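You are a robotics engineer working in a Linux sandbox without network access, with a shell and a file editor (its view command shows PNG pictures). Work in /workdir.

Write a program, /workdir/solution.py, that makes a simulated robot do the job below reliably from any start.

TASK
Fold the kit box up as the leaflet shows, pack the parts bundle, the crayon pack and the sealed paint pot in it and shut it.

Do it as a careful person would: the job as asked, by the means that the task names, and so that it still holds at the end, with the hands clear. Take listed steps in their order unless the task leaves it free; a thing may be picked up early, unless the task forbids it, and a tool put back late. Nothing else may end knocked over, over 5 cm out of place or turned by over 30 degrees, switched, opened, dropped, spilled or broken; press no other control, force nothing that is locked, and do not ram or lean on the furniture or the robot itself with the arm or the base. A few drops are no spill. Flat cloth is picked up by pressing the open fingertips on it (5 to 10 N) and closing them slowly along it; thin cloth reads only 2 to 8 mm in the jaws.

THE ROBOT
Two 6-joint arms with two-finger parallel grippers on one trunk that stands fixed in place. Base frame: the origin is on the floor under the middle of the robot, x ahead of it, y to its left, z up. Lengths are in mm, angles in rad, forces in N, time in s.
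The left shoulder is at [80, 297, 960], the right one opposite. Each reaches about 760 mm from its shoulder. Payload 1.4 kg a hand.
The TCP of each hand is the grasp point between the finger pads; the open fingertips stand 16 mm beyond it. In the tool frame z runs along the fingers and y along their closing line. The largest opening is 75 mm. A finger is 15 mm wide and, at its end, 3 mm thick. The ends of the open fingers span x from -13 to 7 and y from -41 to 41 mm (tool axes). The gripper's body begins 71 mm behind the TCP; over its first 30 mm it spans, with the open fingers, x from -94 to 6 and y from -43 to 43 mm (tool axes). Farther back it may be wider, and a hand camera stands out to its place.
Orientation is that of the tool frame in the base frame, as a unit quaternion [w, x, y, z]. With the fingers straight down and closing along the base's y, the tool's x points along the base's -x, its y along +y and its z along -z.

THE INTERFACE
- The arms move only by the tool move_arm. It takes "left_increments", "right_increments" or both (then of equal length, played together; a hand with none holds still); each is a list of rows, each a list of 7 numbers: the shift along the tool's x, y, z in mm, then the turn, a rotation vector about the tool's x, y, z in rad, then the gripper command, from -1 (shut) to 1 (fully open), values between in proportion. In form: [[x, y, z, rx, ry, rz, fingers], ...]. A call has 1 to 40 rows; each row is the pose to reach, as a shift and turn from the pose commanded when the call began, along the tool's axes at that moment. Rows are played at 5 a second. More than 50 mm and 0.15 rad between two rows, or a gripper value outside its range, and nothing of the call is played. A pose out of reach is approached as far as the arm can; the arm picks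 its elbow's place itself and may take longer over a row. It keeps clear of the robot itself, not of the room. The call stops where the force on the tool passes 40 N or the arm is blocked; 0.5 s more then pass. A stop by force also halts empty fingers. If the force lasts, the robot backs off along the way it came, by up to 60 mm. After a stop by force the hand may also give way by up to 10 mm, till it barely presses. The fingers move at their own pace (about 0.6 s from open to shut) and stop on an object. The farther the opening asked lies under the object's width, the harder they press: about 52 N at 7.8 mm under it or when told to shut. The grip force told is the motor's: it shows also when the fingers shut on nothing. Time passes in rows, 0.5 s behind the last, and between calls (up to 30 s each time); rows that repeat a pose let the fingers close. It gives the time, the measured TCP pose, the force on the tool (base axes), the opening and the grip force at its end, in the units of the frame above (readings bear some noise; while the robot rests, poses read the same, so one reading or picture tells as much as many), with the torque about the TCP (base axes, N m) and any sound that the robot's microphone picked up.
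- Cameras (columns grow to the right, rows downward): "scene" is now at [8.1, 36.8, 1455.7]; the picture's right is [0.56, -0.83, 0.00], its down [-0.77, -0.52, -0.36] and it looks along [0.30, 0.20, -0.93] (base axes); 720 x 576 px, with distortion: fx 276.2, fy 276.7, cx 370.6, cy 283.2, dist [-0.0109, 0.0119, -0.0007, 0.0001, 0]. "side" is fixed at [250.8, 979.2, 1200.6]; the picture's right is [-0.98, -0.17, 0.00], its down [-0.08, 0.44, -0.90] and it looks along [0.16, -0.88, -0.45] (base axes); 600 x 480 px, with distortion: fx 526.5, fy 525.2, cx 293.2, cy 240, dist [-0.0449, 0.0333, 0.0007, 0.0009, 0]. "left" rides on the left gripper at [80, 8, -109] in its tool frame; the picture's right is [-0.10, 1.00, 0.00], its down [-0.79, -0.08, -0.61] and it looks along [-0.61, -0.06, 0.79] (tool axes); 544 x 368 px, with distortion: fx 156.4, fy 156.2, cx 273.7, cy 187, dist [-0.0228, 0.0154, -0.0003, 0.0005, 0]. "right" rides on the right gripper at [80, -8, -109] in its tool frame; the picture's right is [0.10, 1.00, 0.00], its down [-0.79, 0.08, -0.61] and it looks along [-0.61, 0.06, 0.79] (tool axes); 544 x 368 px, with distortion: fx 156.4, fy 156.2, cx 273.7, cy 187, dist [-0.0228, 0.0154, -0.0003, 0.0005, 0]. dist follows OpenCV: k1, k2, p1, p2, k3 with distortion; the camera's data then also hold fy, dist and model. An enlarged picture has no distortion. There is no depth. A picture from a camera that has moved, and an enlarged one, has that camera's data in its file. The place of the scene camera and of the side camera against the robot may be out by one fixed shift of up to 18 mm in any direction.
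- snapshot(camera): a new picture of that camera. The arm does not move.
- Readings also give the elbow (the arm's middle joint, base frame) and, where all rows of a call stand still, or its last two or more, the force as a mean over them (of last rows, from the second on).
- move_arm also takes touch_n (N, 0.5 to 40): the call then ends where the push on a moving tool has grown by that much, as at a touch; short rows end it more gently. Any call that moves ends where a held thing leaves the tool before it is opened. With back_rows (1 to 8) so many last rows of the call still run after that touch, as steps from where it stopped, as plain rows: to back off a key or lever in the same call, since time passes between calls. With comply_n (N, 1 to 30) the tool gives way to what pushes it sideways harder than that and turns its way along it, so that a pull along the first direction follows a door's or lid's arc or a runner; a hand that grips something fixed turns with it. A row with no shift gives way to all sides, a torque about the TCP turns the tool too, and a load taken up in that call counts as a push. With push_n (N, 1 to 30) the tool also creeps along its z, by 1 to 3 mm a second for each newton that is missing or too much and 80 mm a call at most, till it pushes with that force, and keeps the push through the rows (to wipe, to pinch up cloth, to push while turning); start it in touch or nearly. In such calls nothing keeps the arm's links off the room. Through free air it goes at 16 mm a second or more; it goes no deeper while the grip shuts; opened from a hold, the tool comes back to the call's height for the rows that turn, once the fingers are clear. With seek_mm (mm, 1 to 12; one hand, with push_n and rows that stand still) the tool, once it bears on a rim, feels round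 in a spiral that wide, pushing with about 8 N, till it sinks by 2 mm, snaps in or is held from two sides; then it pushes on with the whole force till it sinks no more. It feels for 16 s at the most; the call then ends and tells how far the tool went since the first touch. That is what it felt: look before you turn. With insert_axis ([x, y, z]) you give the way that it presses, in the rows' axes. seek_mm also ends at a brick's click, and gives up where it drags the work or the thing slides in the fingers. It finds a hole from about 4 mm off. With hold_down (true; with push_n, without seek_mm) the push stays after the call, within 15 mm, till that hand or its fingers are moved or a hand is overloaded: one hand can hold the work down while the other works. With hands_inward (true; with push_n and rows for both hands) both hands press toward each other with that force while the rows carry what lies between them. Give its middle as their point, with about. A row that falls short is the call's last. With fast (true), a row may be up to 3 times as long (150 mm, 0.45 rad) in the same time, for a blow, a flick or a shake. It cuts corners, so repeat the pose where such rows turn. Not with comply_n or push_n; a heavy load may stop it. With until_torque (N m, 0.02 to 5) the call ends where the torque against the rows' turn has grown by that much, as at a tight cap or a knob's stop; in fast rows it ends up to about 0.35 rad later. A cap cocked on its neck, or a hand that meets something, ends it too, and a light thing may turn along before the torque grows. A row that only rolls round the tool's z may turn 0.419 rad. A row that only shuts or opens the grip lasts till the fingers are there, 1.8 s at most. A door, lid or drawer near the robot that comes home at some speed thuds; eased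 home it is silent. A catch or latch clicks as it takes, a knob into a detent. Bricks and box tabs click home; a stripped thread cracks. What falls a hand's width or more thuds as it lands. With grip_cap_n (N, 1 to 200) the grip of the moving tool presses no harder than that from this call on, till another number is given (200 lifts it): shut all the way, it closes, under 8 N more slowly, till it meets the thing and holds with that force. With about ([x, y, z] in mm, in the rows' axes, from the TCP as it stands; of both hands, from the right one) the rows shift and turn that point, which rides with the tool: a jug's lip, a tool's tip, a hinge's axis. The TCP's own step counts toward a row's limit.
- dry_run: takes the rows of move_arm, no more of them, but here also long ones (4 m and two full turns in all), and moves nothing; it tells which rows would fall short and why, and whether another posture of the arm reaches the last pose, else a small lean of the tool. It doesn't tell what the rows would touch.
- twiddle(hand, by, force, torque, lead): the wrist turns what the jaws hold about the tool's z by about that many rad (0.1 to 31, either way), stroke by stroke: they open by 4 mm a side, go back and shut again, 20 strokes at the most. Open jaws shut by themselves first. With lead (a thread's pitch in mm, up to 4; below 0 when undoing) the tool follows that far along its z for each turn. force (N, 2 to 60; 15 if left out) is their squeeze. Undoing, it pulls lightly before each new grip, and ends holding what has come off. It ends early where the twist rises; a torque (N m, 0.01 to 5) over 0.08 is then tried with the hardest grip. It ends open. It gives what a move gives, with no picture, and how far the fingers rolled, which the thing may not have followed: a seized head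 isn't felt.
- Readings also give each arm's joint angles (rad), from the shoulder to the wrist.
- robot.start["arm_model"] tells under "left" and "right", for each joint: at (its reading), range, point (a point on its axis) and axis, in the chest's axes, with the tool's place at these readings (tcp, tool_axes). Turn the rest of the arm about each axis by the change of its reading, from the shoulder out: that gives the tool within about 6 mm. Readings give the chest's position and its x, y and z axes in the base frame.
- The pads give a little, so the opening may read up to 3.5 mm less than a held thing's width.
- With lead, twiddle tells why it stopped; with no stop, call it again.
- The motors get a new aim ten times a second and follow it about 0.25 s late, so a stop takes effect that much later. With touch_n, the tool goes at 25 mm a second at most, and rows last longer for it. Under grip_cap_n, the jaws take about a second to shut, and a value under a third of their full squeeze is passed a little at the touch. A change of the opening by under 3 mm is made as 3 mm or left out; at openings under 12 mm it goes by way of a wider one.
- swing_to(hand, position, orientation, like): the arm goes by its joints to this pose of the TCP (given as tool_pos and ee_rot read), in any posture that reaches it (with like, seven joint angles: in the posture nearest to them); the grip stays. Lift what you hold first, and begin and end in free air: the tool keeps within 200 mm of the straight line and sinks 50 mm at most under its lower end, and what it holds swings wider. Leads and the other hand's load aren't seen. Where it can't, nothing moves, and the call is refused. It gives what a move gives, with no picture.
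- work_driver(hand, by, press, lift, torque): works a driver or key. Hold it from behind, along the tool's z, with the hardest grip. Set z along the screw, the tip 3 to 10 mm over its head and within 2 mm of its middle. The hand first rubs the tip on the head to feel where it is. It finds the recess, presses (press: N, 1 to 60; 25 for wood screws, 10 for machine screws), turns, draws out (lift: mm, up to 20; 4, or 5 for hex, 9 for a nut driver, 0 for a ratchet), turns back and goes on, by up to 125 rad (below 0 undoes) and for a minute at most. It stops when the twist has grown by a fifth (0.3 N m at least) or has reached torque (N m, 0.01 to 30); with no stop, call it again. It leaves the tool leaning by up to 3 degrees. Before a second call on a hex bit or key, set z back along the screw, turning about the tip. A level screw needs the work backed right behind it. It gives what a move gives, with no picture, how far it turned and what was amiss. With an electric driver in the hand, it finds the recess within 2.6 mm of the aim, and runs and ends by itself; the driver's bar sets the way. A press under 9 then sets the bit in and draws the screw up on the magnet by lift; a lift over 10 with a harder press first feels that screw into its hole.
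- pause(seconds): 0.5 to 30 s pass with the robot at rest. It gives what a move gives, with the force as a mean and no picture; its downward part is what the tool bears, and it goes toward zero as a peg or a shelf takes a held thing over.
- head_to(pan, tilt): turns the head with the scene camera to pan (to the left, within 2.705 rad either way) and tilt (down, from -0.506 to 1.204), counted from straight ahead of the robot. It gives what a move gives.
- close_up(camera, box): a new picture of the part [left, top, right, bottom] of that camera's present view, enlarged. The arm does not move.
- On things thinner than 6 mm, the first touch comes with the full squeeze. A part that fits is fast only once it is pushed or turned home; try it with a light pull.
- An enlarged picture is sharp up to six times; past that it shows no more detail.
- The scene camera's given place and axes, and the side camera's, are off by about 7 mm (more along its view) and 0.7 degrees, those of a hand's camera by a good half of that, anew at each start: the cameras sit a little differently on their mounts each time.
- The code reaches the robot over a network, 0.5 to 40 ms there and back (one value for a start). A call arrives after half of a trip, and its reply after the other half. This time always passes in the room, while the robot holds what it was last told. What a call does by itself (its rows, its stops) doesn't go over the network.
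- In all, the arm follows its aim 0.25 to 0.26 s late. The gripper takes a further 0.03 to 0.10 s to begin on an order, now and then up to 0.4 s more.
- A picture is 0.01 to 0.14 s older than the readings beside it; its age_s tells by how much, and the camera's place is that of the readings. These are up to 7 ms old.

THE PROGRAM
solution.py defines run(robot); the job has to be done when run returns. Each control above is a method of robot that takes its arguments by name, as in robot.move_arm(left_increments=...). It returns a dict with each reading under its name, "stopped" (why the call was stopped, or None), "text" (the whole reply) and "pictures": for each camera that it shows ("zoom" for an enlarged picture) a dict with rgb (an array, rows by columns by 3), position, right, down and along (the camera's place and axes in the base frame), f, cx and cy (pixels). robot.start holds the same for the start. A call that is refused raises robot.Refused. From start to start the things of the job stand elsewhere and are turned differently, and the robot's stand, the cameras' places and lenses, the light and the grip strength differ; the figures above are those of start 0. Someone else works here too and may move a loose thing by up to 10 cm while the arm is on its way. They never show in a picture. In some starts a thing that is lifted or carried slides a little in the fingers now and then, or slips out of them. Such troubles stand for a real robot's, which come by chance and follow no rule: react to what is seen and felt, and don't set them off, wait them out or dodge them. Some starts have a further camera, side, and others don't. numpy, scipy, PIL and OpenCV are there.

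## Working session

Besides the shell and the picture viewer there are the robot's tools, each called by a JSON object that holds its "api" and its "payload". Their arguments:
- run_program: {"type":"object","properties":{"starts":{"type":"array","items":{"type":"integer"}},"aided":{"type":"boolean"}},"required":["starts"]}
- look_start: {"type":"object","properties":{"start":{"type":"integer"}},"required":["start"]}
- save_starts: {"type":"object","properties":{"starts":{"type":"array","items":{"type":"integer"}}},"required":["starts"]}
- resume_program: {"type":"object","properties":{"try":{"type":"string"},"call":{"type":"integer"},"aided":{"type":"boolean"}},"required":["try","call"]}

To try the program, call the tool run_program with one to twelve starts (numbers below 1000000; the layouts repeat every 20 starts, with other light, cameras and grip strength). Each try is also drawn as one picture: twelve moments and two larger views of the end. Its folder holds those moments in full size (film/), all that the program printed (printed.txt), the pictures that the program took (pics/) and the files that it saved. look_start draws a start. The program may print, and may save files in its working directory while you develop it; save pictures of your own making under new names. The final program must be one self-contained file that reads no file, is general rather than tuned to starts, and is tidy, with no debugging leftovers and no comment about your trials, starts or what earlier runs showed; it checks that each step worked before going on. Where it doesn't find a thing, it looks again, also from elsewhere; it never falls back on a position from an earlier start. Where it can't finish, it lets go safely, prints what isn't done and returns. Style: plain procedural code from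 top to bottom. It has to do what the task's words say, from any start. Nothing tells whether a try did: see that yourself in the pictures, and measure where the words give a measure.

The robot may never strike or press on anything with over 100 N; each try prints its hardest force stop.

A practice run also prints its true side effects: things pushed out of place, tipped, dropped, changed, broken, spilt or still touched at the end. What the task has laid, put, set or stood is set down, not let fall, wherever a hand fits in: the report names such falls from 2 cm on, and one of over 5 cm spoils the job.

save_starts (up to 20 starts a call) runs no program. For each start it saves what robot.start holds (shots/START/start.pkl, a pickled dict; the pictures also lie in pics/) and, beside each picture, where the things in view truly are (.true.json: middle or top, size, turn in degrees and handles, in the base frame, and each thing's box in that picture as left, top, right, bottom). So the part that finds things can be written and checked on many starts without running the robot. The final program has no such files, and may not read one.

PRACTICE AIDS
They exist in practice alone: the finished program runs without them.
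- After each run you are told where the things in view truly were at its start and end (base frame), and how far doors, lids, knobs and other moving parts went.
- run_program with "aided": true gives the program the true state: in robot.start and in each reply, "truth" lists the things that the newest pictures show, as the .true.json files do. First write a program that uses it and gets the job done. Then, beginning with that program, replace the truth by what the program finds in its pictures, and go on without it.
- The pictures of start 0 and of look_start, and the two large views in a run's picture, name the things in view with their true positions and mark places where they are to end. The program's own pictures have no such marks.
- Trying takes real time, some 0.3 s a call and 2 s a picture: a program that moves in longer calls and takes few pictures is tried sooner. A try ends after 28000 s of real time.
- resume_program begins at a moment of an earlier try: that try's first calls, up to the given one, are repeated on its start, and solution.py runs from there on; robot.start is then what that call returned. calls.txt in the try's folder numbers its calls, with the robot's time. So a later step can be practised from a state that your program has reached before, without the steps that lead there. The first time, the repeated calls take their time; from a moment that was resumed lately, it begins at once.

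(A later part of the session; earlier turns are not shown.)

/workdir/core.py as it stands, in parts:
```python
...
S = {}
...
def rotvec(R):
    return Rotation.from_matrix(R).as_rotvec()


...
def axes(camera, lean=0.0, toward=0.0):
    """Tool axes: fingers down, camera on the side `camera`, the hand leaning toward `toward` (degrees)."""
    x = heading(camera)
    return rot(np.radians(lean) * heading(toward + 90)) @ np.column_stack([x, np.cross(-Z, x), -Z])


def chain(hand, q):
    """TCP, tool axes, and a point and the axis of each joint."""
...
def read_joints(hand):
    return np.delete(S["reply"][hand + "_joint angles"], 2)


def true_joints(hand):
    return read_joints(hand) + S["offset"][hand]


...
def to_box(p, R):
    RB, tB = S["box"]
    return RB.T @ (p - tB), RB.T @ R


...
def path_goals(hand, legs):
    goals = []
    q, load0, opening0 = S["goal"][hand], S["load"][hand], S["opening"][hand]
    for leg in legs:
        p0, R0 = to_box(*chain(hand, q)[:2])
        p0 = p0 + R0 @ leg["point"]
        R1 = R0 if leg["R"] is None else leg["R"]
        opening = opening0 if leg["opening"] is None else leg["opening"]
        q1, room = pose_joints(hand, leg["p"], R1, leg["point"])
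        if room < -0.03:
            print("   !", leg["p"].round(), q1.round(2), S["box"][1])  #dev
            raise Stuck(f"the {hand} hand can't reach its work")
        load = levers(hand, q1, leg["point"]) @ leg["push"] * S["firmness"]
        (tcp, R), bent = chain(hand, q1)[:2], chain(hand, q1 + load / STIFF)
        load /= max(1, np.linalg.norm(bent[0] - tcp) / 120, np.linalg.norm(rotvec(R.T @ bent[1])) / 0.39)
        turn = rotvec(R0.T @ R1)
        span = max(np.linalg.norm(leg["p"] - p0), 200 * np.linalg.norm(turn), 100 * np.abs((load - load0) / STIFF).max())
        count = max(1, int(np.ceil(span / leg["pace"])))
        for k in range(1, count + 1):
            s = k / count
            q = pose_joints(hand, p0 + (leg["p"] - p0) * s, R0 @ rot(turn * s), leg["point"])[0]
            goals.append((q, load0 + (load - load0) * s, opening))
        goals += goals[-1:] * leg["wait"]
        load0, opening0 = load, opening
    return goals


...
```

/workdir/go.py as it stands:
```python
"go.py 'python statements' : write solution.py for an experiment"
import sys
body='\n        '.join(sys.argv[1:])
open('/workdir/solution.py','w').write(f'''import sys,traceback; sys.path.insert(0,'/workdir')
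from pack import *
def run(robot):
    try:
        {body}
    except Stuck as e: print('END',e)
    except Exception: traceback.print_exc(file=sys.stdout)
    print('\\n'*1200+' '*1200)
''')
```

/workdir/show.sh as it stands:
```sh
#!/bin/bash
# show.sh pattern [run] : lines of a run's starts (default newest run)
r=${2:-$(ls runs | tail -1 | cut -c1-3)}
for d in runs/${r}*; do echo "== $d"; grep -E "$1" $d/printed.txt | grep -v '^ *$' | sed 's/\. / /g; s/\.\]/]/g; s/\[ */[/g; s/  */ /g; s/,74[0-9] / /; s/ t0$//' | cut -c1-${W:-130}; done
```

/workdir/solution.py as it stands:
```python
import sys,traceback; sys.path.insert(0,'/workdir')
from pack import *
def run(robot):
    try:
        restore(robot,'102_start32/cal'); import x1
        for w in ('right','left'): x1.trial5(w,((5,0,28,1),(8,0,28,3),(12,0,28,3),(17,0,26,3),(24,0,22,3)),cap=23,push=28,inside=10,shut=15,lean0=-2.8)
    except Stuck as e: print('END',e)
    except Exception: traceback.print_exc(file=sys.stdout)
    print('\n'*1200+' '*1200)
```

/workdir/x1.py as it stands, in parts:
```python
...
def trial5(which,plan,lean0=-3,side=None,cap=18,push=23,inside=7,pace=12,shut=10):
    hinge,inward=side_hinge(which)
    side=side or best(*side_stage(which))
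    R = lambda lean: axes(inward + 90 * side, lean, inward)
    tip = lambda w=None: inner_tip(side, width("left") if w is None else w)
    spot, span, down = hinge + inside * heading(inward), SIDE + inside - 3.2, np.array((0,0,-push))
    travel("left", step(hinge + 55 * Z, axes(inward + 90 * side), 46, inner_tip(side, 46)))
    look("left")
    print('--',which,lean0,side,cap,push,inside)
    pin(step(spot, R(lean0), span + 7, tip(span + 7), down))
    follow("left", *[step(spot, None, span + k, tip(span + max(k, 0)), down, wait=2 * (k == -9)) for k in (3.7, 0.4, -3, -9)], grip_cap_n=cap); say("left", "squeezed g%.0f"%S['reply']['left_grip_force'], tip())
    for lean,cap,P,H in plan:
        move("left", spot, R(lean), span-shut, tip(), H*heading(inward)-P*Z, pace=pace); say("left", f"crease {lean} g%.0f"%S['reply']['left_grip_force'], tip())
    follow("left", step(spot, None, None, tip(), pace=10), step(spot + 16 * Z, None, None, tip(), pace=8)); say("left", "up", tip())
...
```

```bash
cd /workdir; W=150 ./show.sh '.' | head -40
```

```text
== runs/117_start32
 look40 l [100] [1 0] 0.1 err [2 -1] 
-- right -2.8 1 23 28 10
pin l [84.1 2.1 0.6] lean [3 -1] F [1 0 25] w51.1 box 363,231 13
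squeezed g20 l [82.9 0.4 0.7] lean [3 -0] F [2 -0 24] w43.2 box 364,231 13
crease 5 g18 l [80.4 1.3 0.1] lean [-4 -0] F [6 0 24] w42.8 RS=10
crease 8 g17 l [84.4 2.6 -0.5] lean [-8 -0] F [3 1 24] w36.4 RS=12
crease 12 g0 l [87.9 2 -0.4] lean [-12 -0] F [6 -0 18] w29.5 RS=0
crease 17 g0 l [87 5.3 -0.1] lean [-18 -1] F [9 1 13] w29.5 box 363,231 13
 ! stopped in row 3 (left hand): the arm was blocked (hand on something outsid []
END stopped in row 3 (left hand): the arm was blocked (hand on something outside); the commanded pose is now the measured one
```

```bash
cd /workdir; cat >> x1.py <<'E'
def twist(tag,side,inward,lean):
    R=to_box(*chain("left",true_joints("left"))[:2])[1]; e=np.degrees(rotvec(R@axes(inward+90*side,lean,inward).T))
    print('    err',e.round(1),'T',(S['box'][0].T@S['reply']['left_ft_torque']).round(2).tolist(),'q-aim',np.degrees(read_joints("left")-S['aim']['left']).round(1))
E
sed -i 's/pace=pace); say("left", f"crease {lean} g%.0f"%S\[.reply.\]\[.left_grip_force.\], tip())$/&; twist("",side,inward,lean)/' x1.py; python3 go.py "restore(robot,'102_start32/cal'); import x1" "for w in ('right','left'): x1.trial5(w,((-3,0,23,0),(5,0,23,0),(10,0,23,0),(14,0,23,0),(22,0,21,0)),cap=19,push=23,inside=7,shut=12,lean0=-3,side=-1)"
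```

```text
(no output)
```

{"api": "resume_program", "payload": {"try": "102_start32", "call": 36, "aided": true}}

```text
start 32: the program ran to its end; ended at 113 s after 20 calls; force stops 0; side effects: none; picture: runs/118_start32/film.png
truly, at the start (base frame, mm): kit box middle [363.0, 231.0, 741.0], turned 13.0 degrees; parts bundle middle [544.0, -62.0, 755.0], turned 130.0 degrees; kit box inside top [363.0, 233.0, 743.0], turned 13.0 degrees; crayon pack middle [605.0, -11.0, 755.0], turned 130.0 degrees; sealed paint pot middle [666.0, 41.0, 759.0], turned 130.0 degrees; kit box left side middle [253.0, 207.0, 741.0], turned to 0.0 degrees (shut 90.0, open 0.0); kit box back wall middle [342.0, 329.0, 741.0], turned to -0.0 degrees (shut 90.0, open 0.0); kit box left back ear middle [232.0, 304.0, 741.0], turned to 0.0 degrees (shut 90.0, open 0.0); kit box front wall middle [385.0, 133.0, 741.0], turned to -0.0 degrees (shut 90.0, open 0.0); kit box inner wall middle [394.0, 91.0, 741.0], turned to 0.0 degrees (shut 90.0, open 0.0); kit box left front ear middle [276.0, 108.0, 741.0], turned to 0.0 degrees (shut 90.0, open 0.0); kit box wall top middle [390.0, 112.0, 741.0], turned to 0.0 degrees (shut 90.0, open 0.0); kit box right side middle [473.0, 255.0, 741.0], turned to 0.0 degrees (shut 90.0, open 0.0); kit box lid middle [321.0, 422.0, 741.0], turned to 0.0 degrees (shut 90.0, open 0.0); kit box left lid wing middle [219.0, 402.0, 741.0], turned to 0.0 degrees (shut 90.0, open 0.0); kit box right back ear middle [451.0, 352.0, 741.0], turned to 0.0 degrees (shut 90.0, open 0.0)
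truly, at the end (base frame, mm): kit box middle [364.0, 231.0, 741.0], turned 13.0 degrees; parts bundle middle [544.0, -62.0, 755.0], turned 130.0 degrees; kit box inside top [363.0, 233.0, 743.0], turned 13.0 degrees; crayon pack middle [605.0, -11.0, 755.0], turned 130.0 degrees; sealed paint pot middle [666.0, 41.0, 759.0], turned 130.0 degrees; kit box left lid wing middle [220.0, 401.0, 742.0], turned to -0.0 degrees (shut 90.0, open 0.0); kit box left back ear middle [232.0, 303.0, 742.0], turned to 0.0 degrees (shut 90.0, open 0.0); kit box left side middle [254.0, 206.0, 741.0], turned to -0.0 degrees (shut 90.0, open 0.0); kit box lid flap middle [301.0, 510.0, 742.0], turned to -0.0 degrees (shut 90.0, open 0.0); kit box lid middle [321.0, 421.0, 742.0], turned to -0.2 degrees (shut 90.0, open 0.0); kit box back wall middle [342.0, 329.0, 742.0], turned to 0.1 degrees (shut 90.0, open 0.0)
truly, parts that move: kit box left side turns from 90 (shut) to 0 (open) degrees: 0 at the start, 0 to 0 on the way, -0 at the end; kit box back wall turns from 90 (shut) to 0 (open) degrees: -0 at the start, -0 to 0.2 on the way, 0.1 at the end; kit box left back ear turns from 90 (shut) to 0 (open) degrees: 0 at the start, 0 to 0 on the way, 0 at the end; kit box front wall turns from 90 (shut) to 0 (open) degrees: -0 at the start, -0 to -0 on the way, 0 at the end; kit box inner wall turns from 90 (shut) to 0 (open) degrees: 0 at the start, 0 to 0 on the way, -0 at the end; kit box left front ear turns from 90 (shut) to 0 (open) degrees: 0 at the start, 0 to 0 on the way, -0 at the end; kit box wall top turns from 90 (shut) to 0 (open) degrees: 0 at the start, 0 to 0 on the way, -0 at the end; kit box right side turns from 90 (shut) to 0 (open) degrees: 0 at the start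, 0 to 14.7 on the way, 0.5 at the end
 4 (row 4: the arm would meet the robot's body; short by 20.0 mm and 0.052 rad)"]
END out of reach
```

```bash
cd /workdir; W=150 ./show.sh '.' | head -40
```

```text
== runs/118_start32
 look40 l [77] [1 0] 0.0 err [3 -1] 
-- right -3 -1 19 23 7
pin l [87.2 -1.1 1.9] lean [3 0] F [-1 0 19] w49.0 box 363,231 13
squeezed g16 l [86.9 -2.5 2.5] lean [3 1] F [2 -1 20] w41.8 
crease -3 g16 l [87.2 -2.6 2.6] lean [3 1] F [-4 2 19] w41.8 
 err [-0.6 -0.4 0 ] T [0.0, 0.25, -0.01] q-aim [-0 -5.5 -1.7 6.1 2.8 0.1]
crease 5 g16 l [85.4 -3.1 2.5] lean [-5 1] F [6 -1 19] w41.4 RS=9
 err [-1 0.3 -0.2] T [0.11, 0.59, -0.09] q-aim [-0.2 -5 -3.2 2.9 3.4 -1 ]
crease 10 g16 l [84.7 -2.5 1.8] lean [-9 1] F [3 -1 20] w41.0 RS=15
 err [-1.1 0.5 -0.2] T [0.02, 0.63, -0.03] q-aim [-0.3 -5.1 -3.3 0.3 4 -1.5]
crease 14 g0 l [85.6 -2.5 2 ] lean [-13 1] F [1 -0 20] w28.4 RS=0 box 364,231 13
 err [-0.8 1.2 0 ] T [-0.01, 0.26, -0.08] q-aim [-0 -5.1 -3.1 -1.2 4.7 -1.3]
crease 22 g0 l [83.3 -1.4 1.7] lean [-21 1] F [3 -1 17] w28.1 
 err [-0.9 1.2 -0.3] T [0.05, 0.22, -0.04] q-aim [-0.4 -4.6 -3.6 -4.7 5.4 -2.4]
up l [87.1 -1.3 19.9] lean [-22 0] F [-1 1 -3] w28.8 
 ! None ["n: row 4 (row 4: the arm would meet the robot's body; short by 20.0 mm and 0.052 rad)"]
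END out of reach
```

```bash
cd /workdir; sed -i 's/bent\[0\] - tcp) \/ 120, np.linalg.norm(rotvec(R.T @ bent\[1\])) \/ 0.39)/bent[0] - tcp) \/ S.get("lim", 122), np.linalg.norm(rotvec(R.T @ bent[1])) \/ S.get("limr", 0.39))/' core.py; grep -n 'S.get("lim"' core.py; cat >> x1.py <<'E'
def twist(tag,side,inward,lean):
    (p0,R0),(p1,R1)=chain("left",read_joints("left"))[:2],chain("left",S['aim']['left'])[:2]
    print('    lag %.0f mm %.1f deg'%(np.linalg.norm(p1-p0),np.degrees(np.linalg.norm(rotvec(R0.T@R1)))),'T',(S['box'][0].T@S['reply']['left_ft_torque']).round(2).tolist())
E
python3 go.py "restore(robot,'102_start32/cal'); import x1; S.update(lim=170,limr=.55)" "for w in ('right','left'): x1.trial5(w,((-3,0,34,0),(5,0,34,0),(10,0,33,0),(14,0,32,0),(18,0,30,0)),cap=24,push=34,inside=8,shut=12,lean0=-2.6)"
```

```text
219:        load /= max(1, np.linalg.norm(bent[0] - tcp) / S.get("lim", 122), np.linalg.norm(rotvec(R.T @ bent[1])) / S.get("limr", 0.39))
```

{"api": "resume_program", "payload": {"try": "102_start32", "call": 36, "aided": true}}

```text
start 32: the program ran to its end; ended at 129 s after 32 calls; force stops 0; side effects: none; picture: runs/119_start32/film.png
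truly, at the start (base frame, mm): kit box middle [363.0, 231.0, 741.0], turned 13.0 degrees; parts bundle middle [544.0, -62.0, 755.0], turned 130.0 degrees; kit box inside top [363.0, 233.0, 743.0], turned 13.0 degrees; crayon pack middle [605.0, -11.0, 755.0], turned 130.0 degrees; sealed paint pot middle [666.0, 41.0, 759.0], turned 130.0 degrees; kit box left side middle [253.0, 207.0, 741.0], turned to 0.0 degrees (shut 90.0, open 0.0); kit box back wall middle [342.0, 329.0, 741.0], turned to -0.0 degrees (shut 90.0, open 0.0); kit box left back ear middle [232.0, 304.0, 741.0], turned to 0.0 degrees (shut 90.0, open 0.0); kit box front wall middle [385.0, 133.0, 741.0], turned to -0.0 degrees (shut 90.0, open 0.0); kit box inner wall middle [394.0, 91.0, 741.0], turned to 0.0 degrees (shut 90.0, open 0.0); kit box left front ear middle [276.0, 108.0, 741.0], turned to 0.0 degrees (shut 90.0, open 0.0); kit box wall top middle [390.0, 112.0, 741.0], turned to 0.0 degrees (shut 90.0, open 0.0); kit box right side middle [473.0, 255.0, 741.0], turned to 0.0 degrees (shut 90.0, open 0.0); kit box lid middle [321.0, 422.0, 741.0], turned to 0.0 degrees (shut 90.0, open 0.0); kit box left lid wing middle [219.0, 402.0, 741.0], turned to 0.0 degrees (shut 90.0, open 0.0); kit box right back ear middle [451.0, 352.0, 741.0], turned to 0.0 degrees (shut 90.0, open 0.0)
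truly, at the end (base frame, mm): kit box middle [364.0, 231.0, 741.0], turned 13.0 degrees; parts bundle middle [544.0, -62.0, 755.0], turned 130.0 degrees; kit box inside top [363.0, 232.0, 743.0], turned 13.0 degrees; crayon pack middle [605.0, -11.0, 755.0], turned 130.0 degrees; sealed paint pot middle [666.0, 41.0, 759.0], turned 130.0 degrees; kit box left side middle [254.0, 206.0, 743.0], turned to 4.7 degrees (shut 90.0, open 0.0); kit box left front ear middle [276.0, 108.0, 743.0], turned to 0.0 degrees (shut 90.0, open 0.0); kit box left back ear middle [232.0, 303.0, 743.0], turned to 0.1 degrees (shut 90.0, open 0.0); kit box front wall middle [385.0, 133.0, 742.0], turned to 0.1 degrees (shut 90.0, open 0.0); kit box back wall middle [342.0, 329.0, 742.0], turned to 0.1 degrees (shut 90.0, open 0.0); kit box wall top middle [390.0, 111.0, 742.0], turned to -0.0 degrees (shut 90.0, open 0.0); kit box inner wall middle [395.0, 91.0, 742.0], turned to -0.0 degrees (shut 90.0, open 0.0); kit box left lid wing middle [220.0, 401.0, 742.0], turned to 0.0 degrees (shut 90.0, open 0.0); kit box right side middle [473.0, 255.0, 742.0], turned to 0.1 degrees (shut 90.0, open 0.0); kit box lid middle [321.0, 421.0, 742.0], turned to -0.1 degrees (shut 90.0, open 0.0); kit box right front ear middle [495.0, 157.0, 742.0], turned to 0.2 degrees (shut 90.0, open 0.0)
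truly, parts that move: kit box left side turns from 90 (shut) to 0 (open) degrees: 0 at the start, 0 to 22.3 on the way, 4.7 at the end; kit box back wall turns from 90 (shut) to 0 (open) degrees: -0 at the start, -0 to 0.2 on the way, 0.1 at the end; kit box left back ear turns from 90 (shut) to 0 (open) degrees: 0 at the start, 0 to 0.1 on the way, 0.1 at the end; kit box front wall turns from 90 (shut) to 0 (open) degrees: -0 at the start, -0 to 0.1 on the way, 0.1 at the end; kit box inner wall turns from 90 (shut) to 0 (open) degrees: 0 at the start, 0 to 0 on the way, -0 at the end; kit box left front ear turns from 90 (shut) to 0 (open) degrees: 0 at the start, 0 to 0 on the way, 0 at the end; kit box wall top turns from 90 (shut) to 0 (open) degrees: 0 at the start, 0 to 0 on the way, -0 at the end; kit box right side turns from 90 (shut) to 0 (open) degrees: 0 at the start, 0 to 14 on the way, 0.1 at the end
2, -0.12]
up l [-87.1  -2.8  20.7] lean [18.  1.] F [ 0. -2. -3.] w29.2 LS=5 box 364,231,741 13 t0
```

```bash
cd /workdir; W=150 ./show.sh '.' | head -40
```

```text
== runs/119_start32
 look40 l [97] [0 1] 0.2 err [2 0] 
-- right -2.6 1 24 34 8
pin l [85 3.8 -2.2] lean [3 -1] F [-1 -1 29] w49.0 box 363,231 13
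squeezed g20 l [84.7 1.4 -0.7] lean [3 -1] F [1 1 30] w40.0 
crease -3 g20 l [85.2 1.3 -2.2] lean [3 -1] F [-2 1 29] w40.0 
 lag 85 mm 11.9 deg T [-0.18, 0.43, -0.01]
crease 5 g20 l [82.5 1.7 -1.6] lean [-5 0] F [3 -0 28] w40.0 RS=9
 lag 101 mm 17.0 deg T [-0.14, 0.58, -0.02]
crease 10 g11 l [85.9 2.1 -2.4] lean [-10 -0] F [3 -0 25] w34.6 RS=14
 lag 114 mm 20.1 deg T [-0.09, 0.5, -0.12]
crease 14 g0 l [87.2 5.3 -2.2] lean [-14 -1] F [5 0 25] w29.5 RS=0 box 364,231 13
 lag 126 mm 23.1 deg T [-0.14, 0.27, 0.01]
crease 18 g0 l [86.2 6.2 -3 ] lean [-18 -1] F [1 1 23] w29.5 
 lag 134 mm 25.0 deg T [-0.19, 0.02, -0.11]
up l [86.7 1.8 19.4] lean [-18 -1] F [1 0 -5] w30.2 box 363,231 13
 look58 l [84] [-1 -1] -0.4 err [1 -1] 
-- left -2.6 1 24 34 8
pin l [-92.1 3.5 1 ] lean [-1 -0] F [-0 1 26] w49.7 
squeezed g22 l [-92.8 5.1 -0.5] lean [-1 -1] F [-1 1 29] w40.0 box 363,231 12
crease -3 g22 l [-94.4 6.1 -1.2] lean [-1 -1] F [1 -1 31] w40.0 
 lag 46 mm 10.1 deg T [-0.08, -0.8, -0.06]
crease 5 g20 l [-92 3.6 -0.4] lean [6 -1] F [-4 -1 29] w39.6 LS=9
 lag 34 mm 7.4 deg T [0.0, -1.05, -0.09]
crease 10 g21 l [-90.5 2.1 0.9] lean [10 -1] F [-5 -0 30] w39.2 LS=14
 lag 34 mm 6.0 deg T [-0.05, -1.04, -0.1]
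crease 14 g18 l [-94 1.2 1.9] lean [16 -0] F [-1 -1 27] w34.6 LS=19
 lag 39 mm 6.2 deg T [-0.1, -0.78, -0.17]
crease 18 g20 l [-94.8 1.1 2.2] lean [20 -0] F [-4 0 29] w32.8 LS=22
 lag 49 mm 8.6 deg T [0.03, -0.82, -0.12]
up l [-87.1 -2.8 20.7] lean [18 1] F [0 -2 -3] w29.2 LS=5 box 364,231 13
```

```bash
cd /workdir; sed -i 's/H\*heading(inward)-P\*Z, pace=pace); say/H*heading(inward)-P*Z, pace=pace if lean<9 else S.get("slow",pace)); say/' x1.py; python3 go.py "restore(robot,'102_start32/cal'); import x1; S.update(lim=145,limr=.48,slow=.6)" "for w in ('right','left'): x1.trial5(w,((8,0,33,0),(11,0,33,0),(14,0,32,0),(17,0,30,0),(21,0,30,0)),cap=21,push=33,inside=8,shut=12,lean0=-2.8)"
```

```text
(no output)
```

{"api": "resume_program", "payload": {"try": "102_start32", "call": 36, "aided": true}}

```text
start 32: the program ran to its end; ended at 110 s after 16 calls; force stops 0; side effects: none; picture: runs/120_start32/film.png
truly, at the start (base frame, mm): kit box middle [363.0, 231.0, 741.0], turned 13.0 degrees; parts bundle middle [544.0, -62.0, 755.0], turned 130.0 degrees; kit box inside top [363.0, 233.0, 743.0], turned 13.0 degrees; crayon pack middle [605.0, -11.0, 755.0], turned 130.0 degrees; sealed paint pot middle [666.0, 41.0, 759.0], turned 130.0 degrees; kit box left side middle [253.0, 207.0, 741.0], turned to 0.0 degrees (shut 90.0, open 0.0); kit box back wall middle [342.0, 329.0, 741.0], turned to -0.0 degrees (shut 90.0, open 0.0); kit box left back ear middle [232.0, 304.0, 741.0], turned to 0.0 degrees (shut 90.0, open 0.0); kit box front wall middle [385.0, 133.0, 741.0], turned to -0.0 degrees (shut 90.0, open 0.0); kit box inner wall middle [394.0, 91.0, 741.0], turned to 0.0 degrees (shut 90.0, open 0.0); kit box left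 front ear middle [276.0, 108.0, 741.0], turned to 0.0 degrees (shut 90.0, open 0.0); kit box wall top middle [390.0, 112.0, 741.0], turned to 0.0 degrees (shut 90.0, open 0.0); kit box right side middle [473.0, 255.0, 741.0], turned to 0.0 degrees (shut 90.0, open 0.0); kit box lid middle [321.0, 422.0, 741.0], turned to 0.0 degrees (shut 90.0, open 0.0); kit box left lid wing middle [219.0, 402.0, 741.0], turned to 0.0 degrees (shut 90.0, open 0.0); kit box right back ear middle [451.0, 352.0, 741.0], turned to 0.0 degrees (shut 90.0, open 0.0)
truly, at the end (base frame, mm): kit box middle [363.0, 231.0, 741.0], turned 13.0 degrees; parts bundle middle [544.0, -62.0, 755.0], turned 130.0 degrees; kit box inside top [362.0, 233.0, 743.0], turned 13.0 degrees; crayon pack middle [605.0, -11.0, 755.0], turned 130.0 degrees; sealed paint pot middle [666.0, 41.0, 759.0], turned 130.0 degrees; kit box right side middle [473.0, 256.0, 742.0], turned to 2.6 degrees (shut 90.0, open 0.0); kit box right front ear middle [494.0, 157.0, 742.0], turned to 0.0 degrees (shut 90.0, open 0.0); kit box right back ear middle [451.0, 353.0, 742.0], turned to 0.1 degrees (shut 90.0, open 0.0); kit box front wall middle [385.0, 133.0, 742.0], turned to 0.1 degrees (shut 90.0, open 0.0); kit box back wall middle [341.0, 329.0, 742.0], turned to 0.1 degrees (shut 90.0, open 0.0); kit box wall top middle [389.0, 112.0, 742.0], turned to -0.0 degrees (shut 90.0, open 0.0); kit box inner wall middle [394.0, 91.0, 742.0], turned to -0.0 degrees (shut 90.0, open 0.0); kit box right lid wing middle [420.0, 447.0, 742.0], turned to 0.0 degrees (shut 90.0, open 0.0); kit box left side middle [253.0, 206.0, 741.0], turned to -0.0 degrees (shut 90.0, open 0.0); kit box lid middle [320.0, 422.0, 742.0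], turned to -0.2 degrees (shut 90.0, open 0.0); kit box left front ear middle [275.0, 108.0, 741.0], turned to -0.0 degrees (shut 90.0, open 0.0)
truly, parts that move: kit box left side turns from 90 (shut) to 0 (open) degrees: 0 at the start, 0 to 0 on the way, -0 at the end; kit box back wall turns from 90 (shut) to 0 (open) degrees: -0 at the start, -0 to 0.2 on the way, 0.1 at the end; kit box left back ear turns from 90 (shut) to 0 (open) degrees: 0 at the start, 0 to 0 on the way, 0 at the end; kit box front wall turns from 90 (shut) to 0 (open) degrees: -0 at the start, -0 to 0.1 on the way, 0.1 at the end; kit box inner wall turns from 90 (shut) to 0 (open) degrees: 0 at the start, 0 to 0 on the way, -0 at the end; kit box left front ear turns from 90 (shut) to 0 (open) degrees: 0 at the start, 0 to 0 on the way, -0 at the end; kit box wall top turns from 90 (shut) to 0 (open) degrees: 0 at the start, 0 to 0 on the way, -0 at the end; kit box right side turns from 90 (shut) to 0 (open) degrees: 0 at the start, 0 to 15.9 on the way, 2.6 at the end
hand): the arm was blocked (hand on something outside); the commanded pose is now the measured one
```

```bash
cd /workdir; W=150 ./show.sh 'pin|squee|crease|up|!' | head -40
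```

```text
== runs/120_start32
pin l [84.1 2.6 -0.9] lean [3 -1] F [-1 -1 28] w49.0 box 363,231 13
squeezed g17 l [83.1 1.4 -0.6] lean [3 -1] F [1 1 28] w41.8 
crease 8 g20 l [79.6 2 -2.5] lean [-7 -0] F [2 1 27] w41.0 RS=13
crease 11 g18 l [78.8 2.7 -3.1] lean [-10 -0] F [5 1 28] w40.7 RS=16
crease 14 g0 l [85.4 2.9 -2 ] lean [-13 -1] F [4 -2 25] w28.4 RS=3
crease 17 g0 l [85.5 3.6 -1.7] lean [-17 -1] F [4 -1 22] w30.2 
 ! stopped in row 24 (left hand): the arm was blocked (hand on something outsi []
```

```bash
cd /workdir; ls; wc -l core.py see.py dev.py job.py pack.py; cat core.py
```

```text
__pycache__
an1.py
an2.py
an3.py
an4.py
an4_19.pkl
an5.py
an6.py
build.py
cal18.pkl
core.py
core_v1.py
core_v2.py
dev.py
exp.py
f2.py
f3.py
f4.py
feas.py
geo.pkl
geo.py
go.py
head.txt
job.py
job_v1.py
job_v2.py
lib.py
mock.py
mockall.sh
mont.py
outl.py
pack.py
pack_v1.py
pics
r1.py
reach.py
relook.py
relook2.py
runs
see.py
see_v1.py
see_v2.py
shots
show.sh
solution.py
start0
t1.py
t10.py
t11.py
t12.py
t13.py
t14.py
t15.py
t16.py
t17.py
t18.py
t19.py
t2.py
t20.py
t3.py
t4.py
t5.py
t6.py
t7.py
t8.py
t9.py
tabulate.py
top.py
top2.py
truepose.npy
v.py
vis.py
x1.py
  321 core.py
  409 see.py
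   60 dev.py
  575 job.py
  208 pack.py
 1573 total
import re

import numpy as np
import cv2
from scipy.ndimage import map_coordinates
from scipy.optimize import least_squares, minimize
from scipy.spatial.transform import Rotation

HANDS = ("left", "right")
X, Y, Z = np.eye(3)

# The arm: lengths in mm, joint limits, and how its soft joints behave.
SIGN = {"left": -1, "right": 1}
BASE = {"left": np.array([60.0, 300, 960]), "right": np.array([60.0, -300, 960])}
LOW = np.array([-2.583, -1.536, 0.035, -1.536, 0.035, -2.059])
HIGH = np.array([3.019, 2.059, 3.054, 1.536, 3.107, 2.059])
UPPER, FORE, BEND, WRIST, TCP_X, TCP_Z = 264.0, 252.25, 0.2402, 74.0, 44.1, 166.4
STIFF = np.array([80.0, 80, 80, 10, 10, 10])
TIP = np.array([0.0, 0, 16])
PARKED, DRAWN_IN = {"left": -1.3, "right": -0.5}, (0, 1.7, 1.3, 1.57, 0)
# Balls (middle in the tool's frame, radius) that hold a hand, and the front edge (x, z) of the shelf that bears the arms.
HAND_BALLS = np.array([(-44, 0, -95, 48), (-44, 0, -166, 45), (80, 8, -109, 20), (0, 0, 0, 25)])
SHELF = (160, 862)
TABLE = 740.0

S = {}


class Stuck(Exception):
    """A step could not be done."""


def unit(v):
    return np.asarray(v, float) / np.linalg.norm(v)


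def rot(v):
    return Rotation.from_rotvec(v).as_matrix()


def rotvec(R):
    return Rotation.from_matrix(R).as_rotvec()


def heading(deg):
    return np.array([np.cos(np.radians(deg)), np.sin(np.radians(deg)), 0])


def axes(camera, lean=0.0, toward=0.0):
    """Tool axes: fingers down, camera on the side `camera`, the hand leaning toward `toward` (degrees)."""
    x = heading(camera)
    return rot(np.radians(lean) * heading(toward + 90)) @ np.column_stack([x, np.cross(-Z, x), -Z])


def chain(hand, q):
    """TCP, tool axes, and a point and the axis of each joint."""
    s = SIGN[hand]
    out = heading(np.degrees(s * q[0]))
    side = np.cross(Z, out)
    pitch = q[1] + q[2] + q[3]
    upper, fore, wrist, x0 = (np.sin(a) * out + np.cos(a) * Z
                              for a in (q[1], q[1] + q[2] - BEND, pitch, pitch + np.pi / 2))
    points = BASE[hand] + np.cumsum([0 * Z, 20 * out, UPPER * upper, FORE * fore, WRIST * wrist, 0 * Z], axis=0)
    z = np.sin(q[4]) * wrist + s * np.cos(q[4]) * side
    x = np.cos(q[5]) * x0 + s * np.sin(q[5]) * np.cross(z, x0)
    R = np.column_stack([x, np.cross(z, x), z])
    return points[4] + TCP_X * x + TCP_Z * z, R, points, np.array([s * Z, side, side, side, s * x0, s * z])


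def solve(hand, p, R):
    """Joint angles for a pose or an array of poses, and the room left to the nearest limit (below 0: out of reach)."""
    s, dot = SIGN[hand], lambda a, b: (a * b).sum(axis=-1)
    x, z = R[..., 0], R[..., 2]
    w = p - TCP_X * x - TCP_Z * z - BASE[hand]
    swing = np.arctan2(w[..., 1], w[..., 0])
    out = np.stack([np.cos(swing), np.sin(swing), 0 * swing], axis=-1)
    pitch = np.arctan2(dot(z, out), z[..., 2]) % (2 * np.pi)
    yaw = np.arcsin(np.clip(np.cross(out, z)[..., 2], -1, 1))
    x0 = np.cos(pitch)[..., None] * out - np.sin(pitch)[..., None] * Z
    roll = np.arctan2(dot(x, np.cross(z, x0)), dot(x, x0))
    a, b = dot(w, out) - 20 - WRIST * np.sin(pitch), w[..., 2] - WRIST * np.cos(pitch)
    span = np.hypot(a, b)
    elbow = np.arccos(np.clip((span ** 2 - UPPER ** 2 - FORE ** 2) / (2 * UPPER * FORE), -1, 0.98))
    shoulder = np.arctan2(a, b) - np.arctan2(FORE * np.sin(elbow), UPPER + FORE * np.cos(elbow))
    q = np.stack([s * swing, shoulder, elbow + BEND, pitch - shoulder - elbow - BEND, np.pi / 2 - s * yaw, s * roll], axis=-1)
    motor = q - S["offset"][hand]
    return q, np.minimum(np.minimum(motor - LOW, HIGH - motor).min(axis=-1), (UPPER + FORE - 8 - span) / 100)


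def drag(q):
    """How far each joint trails its aim, and how far it sags."""
    out = np.clip(q[1], 0, 0.95)
    return (np.radians([0.26, 0.55 + 0.65 * out, 0.55, 0.65, 0.46, 0.4]),
            np.radians([0, 0.45 * out ** 2, 0.13, 0, 0, 0]))


def read_joints(hand):
    return np.delete(S["reply"][hand + "_joint angles"], 2)


def true_joints(hand):
    return read_joints(hand) + S["offset"][hand]


def to_base(p, R):
    RB, tB = S["box"]
    return tB + RB @ p, RB @ R


def to_box(p, R):
    RB, tB = S["box"]
    return RB.T @ (p - tB), RB.T @ R


def where(hand, point=TIP):
    """Where a point of the tool is, in the box's frame."""
    p, R = to_box(*chain(hand, true_joints(hand))[:2])
    return p + R @ point


def anchor(hand):
    """Give the arm an absolute aim at the place where it is, so that later steps are known exactly."""
    q = np.clip(read_joints(hand), LOW + 0.02, HIGH - 0.02)
    p, R = chain(hand, q)[:2]
    S["reply"] = S["robot"].swing_to(hand=hand, position=p.tolist(),
                                     orientation=np.roll(Rotation.from_matrix(R).as_quat(), 1).tolist())
    S["aim"][hand] = q
    S["goal"][hand] = q + S["offset"][hand]
    S["load"][hand] = np.zeros(6)
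    S["lead"][hand] = np.zeros(6)


def bridged(hand, rows):
    """The rows, with more put in between where a step would be too long."""
    last, result = S["aim"][hand], []
    for aim, opening in rows:
        (p0, R0), (p1, R1) = chain(hand, last)[:2], chain(hand, aim)[:2]
        parts = int(max(np.linalg.norm(p1 - p0) / 42, np.linalg.norm(rotvec(R0.T @ R1)) / 0.135)) + 1
        result += [(last + (aim - last) * k / parts, opening) for k in range(1, parts + 1)]
        last = aim
    return result


def send(aims, **options):
    """Play lists of (motor angles, opening), one list for each hand that moves."""
    S["let go"] = False
    while any(aims.values()):
        aims = {hand: bridged(hand, rows) for hand, rows in aims.items() if rows}
        count, call = min(40, max(map(len, aims.values()))), {}
        for hand, rows in aims.items():
            rows = (rows + rows[-1:] * count)[:count]
            p0, R0 = chain(hand, S["aim"][hand])[:2]
            call[hand + "_increments"] = []
            for q, opening in rows:
                p, R = chain(hand, q)[:2]
                call[hand + "_increments"].append([*(R0.T @ (p - p0)).tolist(), *rotvec(R0.T @ R).tolist(),
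                                                   float(np.clip(opening / 37.5 - 1, -1, 1))])
            S["aim"][hand], S["opening"][hand] = rows[-1]
        reply = S["reply"] = S["robot"].move_arm(**call, **options)
        S["clicks"] += reply["text"].count("click")
        if "heard" in reply["text"]: print("   SOUND", [l for l in reply["text"].split("\n") if "heard" in l])  #dev
        stopped, short = reply["stopped"], [hand for hand in aims if hand + " hand out of reach" in reply["text"]]
        if stopped or short:
            print("   !", stopped and stopped[:75], [l[55:330] for l in reply["text"].split("\n") if "out of reach" in l])  #dev
            meant = {key: dict(S[key]) for key in ("goal", "load", "lead")}
            for hand in (aims if stopped else short):
                anchor(hand)
            if short or "left the tool" not in stopped:
                raise Stuck(stopped or "out of reach")
            S.update(meant, **{"let go": True})
            count = min([count] + [int(row) for row in re.findall(r"row (\d+)", stopped)])
            aims = {hand: rows + rows[-1:] for hand, rows in aims.items()}
        aims = {hand: rows[count:] for hand, rows in aims.items()}


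def motor_rows(hand, goals):
    """Motor aims for (true angles, torques, opening): each joint is led by its drag and by its load."""
    rows = []
    for q, load, opening in goals:
        band, sag = drag(q)
        S["lead"][hand] = np.clip(S["lead"][hand] + 6 * (q - S["goal"][hand]), -band, band)
        S["goal"][hand], S["load"][hand] = q, load
        aim = np.clip(q - S["offset"][hand] + S["lead"][hand] - sag + load / STIFF, LOW + 0.01, HIGH - 0.01)
        aim[2] = max(aim[2], BEND + 0.15)
        rows.append((aim, opening))
    return rows


def pose_joints(hand, p, R, point=TIP):
    return solve(hand, *to_base(np.asarray(p, float) - R @ point, R))


def step(p, R=None, opening=None, point=TIP, push=(0, 0, 0), pace=25.0, wait=0):
    """One leg of a path: that point of the tool goes straight to p (box frame), pushing with `push` N."""
    return dict(p=np.asarray(p, float), R=R, opening=opening, point=np.asarray(point, float),
                push=np.asarray(push, float), pace=pace, wait=wait)


def levers(hand, q, point):
    """The torque (N m) at each joint for a push of 1 N along each of the box's axes, at that point of the tool."""
    tcp, R, points, spins = chain(hand, q)
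    return np.cross(spins, tcp + R @ point - points) @ S["box"][0] / 1000


def path_goals(hand, legs):
    goals = []
    q, load0, opening0 = S["goal"][hand], S["load"][hand], S["opening"][hand]
    for leg in legs:
        p0, R0 = to_box(*chain(hand, q)[:2])
        p0 = p0 + R0 @ leg["point"]
        R1 = R0 if leg["R"] is None else leg["R"]
        opening = opening0 if leg["opening"] is None else leg["opening"]
        q1, room = pose_joints(hand, leg["p"], R1, leg["point"])
        if room < -0.03:
            print("   !", leg["p"].round(), q1.round(2), S["box"][1])  #dev
            raise Stuck(f"the {hand} hand can't reach its work")
        load = levers(hand, q1, leg["point"]) @ leg["push"] * S["firmness"]
        (tcp, R), bent = chain(hand, q1)[:2], chain(hand, q1 + load / STIFF)
        load /= max(1, np.linalg.norm(bent[0] - tcp) / S.get("lim", 122), np.linalg.norm(rotvec(R.T @ bent[1])) / S.get("limr", 0.39))
        turn = rotvec(R0.T @ R1)
        span = max(np.linalg.norm(leg["p"] - p0), 200 * np.linalg.norm(turn), 100 * np.abs((load - load0) / STIFF).max())
        count = max(1, int(np.ceil(span / leg["pace"])))
        for k in range(1, count + 1):
            s = k / count
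            q = pose_joints(hand, p0 + (leg["p"] - p0) * s, R0 @ rot(turn * s), leg["point"])[0]
            goals.append((q, load0 + (load - load0) * s, opening))
        goals += goals[-1:] * leg["wait"]
        load0, opening0 = load, opening
    return goals


def follow(hand, *legs, **options):
    return send({hand: motor_rows(hand, path_goals(hand, legs))}, **options)


def move(hand, p, R=None, opening=None, point=TIP, push=(0, 0, 0), pace=25.0, wait=0, **options):
    return follow(hand, step(p, R, opening, point, push, pace, wait), **options)


def swing(hand, *postures, opening=None):
    """Go through these true joint angles, joint by joint."""
    q0, goals = S["goal"][hand], []
    for q in postures:
        count = int(np.abs((q - q0) * [1.6, 1.4, 1.2, 1, 1, 1]).max() / 0.12) + 1
        goals += [(q, np.zeros(6), S["opening"][hand] if opening is None else opening) for q in np.linspace(q0, q, count + 1)[1:]]
        q0 = q
    send({hand: motor_rows(hand, goals)})


def settle(hand, within=0.8):
    """In free air: lead each joint on until the tool is where it was sent."""
    for _ in range(3):
        miss = S["goal"][hand] - true_joints(hand)
        (p0, R0), (p1, R1) = chain(hand, S["goal"][hand])[:2], chain(hand, true_joints(hand))[:2]
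        if np.linalg.norm(p1 - p0) < within and np.linalg.norm(rotvec(R0.T @ R1)) < within / 120:
            break
        band, sag = drag(S["goal"][hand])
        lag = S["aim"][hand] + sag - read_joints(hand)
        lead = np.where(miss * lag > 0, np.maximum(np.abs(lag), 0.8 * band), 0.9 * band) * np.sign(miss)
        lead = np.where(np.abs(miss) < 0.0013, 0.5 * lag, lead)
        S["lead"][hand] = np.clip(lead, -1.6 * band, 1.6 * band)
        aim = np.clip(S["goal"][hand] - S["offset"][hand] + S["lead"][hand] - sag, LOW + 0.01, HIGH - 0.01)
        send({hand: [(aim, S["opening"][hand])] * 2})


def width(hand):
    return S["reply"][hand + "_width"]


def aimed(hand, **more):
    """The leg that keeps the hand where it was last sent."""
    p, R = to_box(*chain(hand, S["goal"][hand])[:2])
    return step(p + R @ TIP, R, **more)


def backed(leg, by, **more):
    """That leg, drawn back along the fingers."""
    return dict(leg, p=leg["p"] - by * leg["R"][:, 2], **more)


def toward_shoulder(hand, p):
    """Heading (degrees) and distance from a point of the box's frame to the arm's base."""
    d = to_box(BASE[hand], np.eye(3))[0] - p
    return np.degrees(np.arctan2(d[1], d[0])), np.hypot(d[0], d[1])


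def eased(hand, leg, z):
    """The joints for a leg at height z, leaned and drawn toward the shoulder as far as it takes to get there."""
    back, p = toward_shoulder(hand, leg["p"])[0], np.array([*leg["p"][:2], z])
    ways = [pose_joints(hand, p + max(0, k - 9) * 12 * heading(back),
                        rot(np.radians(4 * min(k, 9)) * heading(back + 90)) @ leg["R"], leg["point"]) for k in range(24)]
    return max(ways, key=lambda way: min(way[1], 0.04))[0]


def lift(hand, height=75):
    leg = aimed(hand)
    swing(hand, *[eased(hand, leg, min(z, height)) for z in np.arange(leg["p"][2] + 40, height + 30, 40)])


def travel(hand, leg, height=75):
    """Up, over at that height, and down to that leg."""
    lift(hand, height)
    anchor(hand)
    q = eased(hand, leg, max(leg["p"][2], height))
    swing(hand, *[np.array([q[0], *DRAWN_IN])] * int(abs(q[0] - S["goal"][hand][0]) > 0.9), q, opening=leg["opening"])
    follow(hand, dict(leg, push=np.zeros(3), pace=25.0, wait=1))


def park(hand):
    if np.abs(S["goal"][hand] - [PARKED[hand], *DRAWN_IN]).max() > 0.15:
        lift(hand)
        anchor(hand)
        swing(hand, np.array([S["goal"][hand][0], *DRAWN_IN]), np.array([PARKED[hand], *DRAWN_IN]))


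def wake(robot):
    S.update(robot=robot, reply=robot.start, aim={}, goal={}, load={}, lead={}, eye={}, angle={}, clicks=0, holds=False, firmness=1.0,
             offset={hand: np.zeros(6) for hand in HANDS}, opening={hand: 75.0 for hand in HANDS},
             box=(np.eye(3), np.array([0, 0, TABLE])))
    for hand in HANDS:
        anchor(hand)
```

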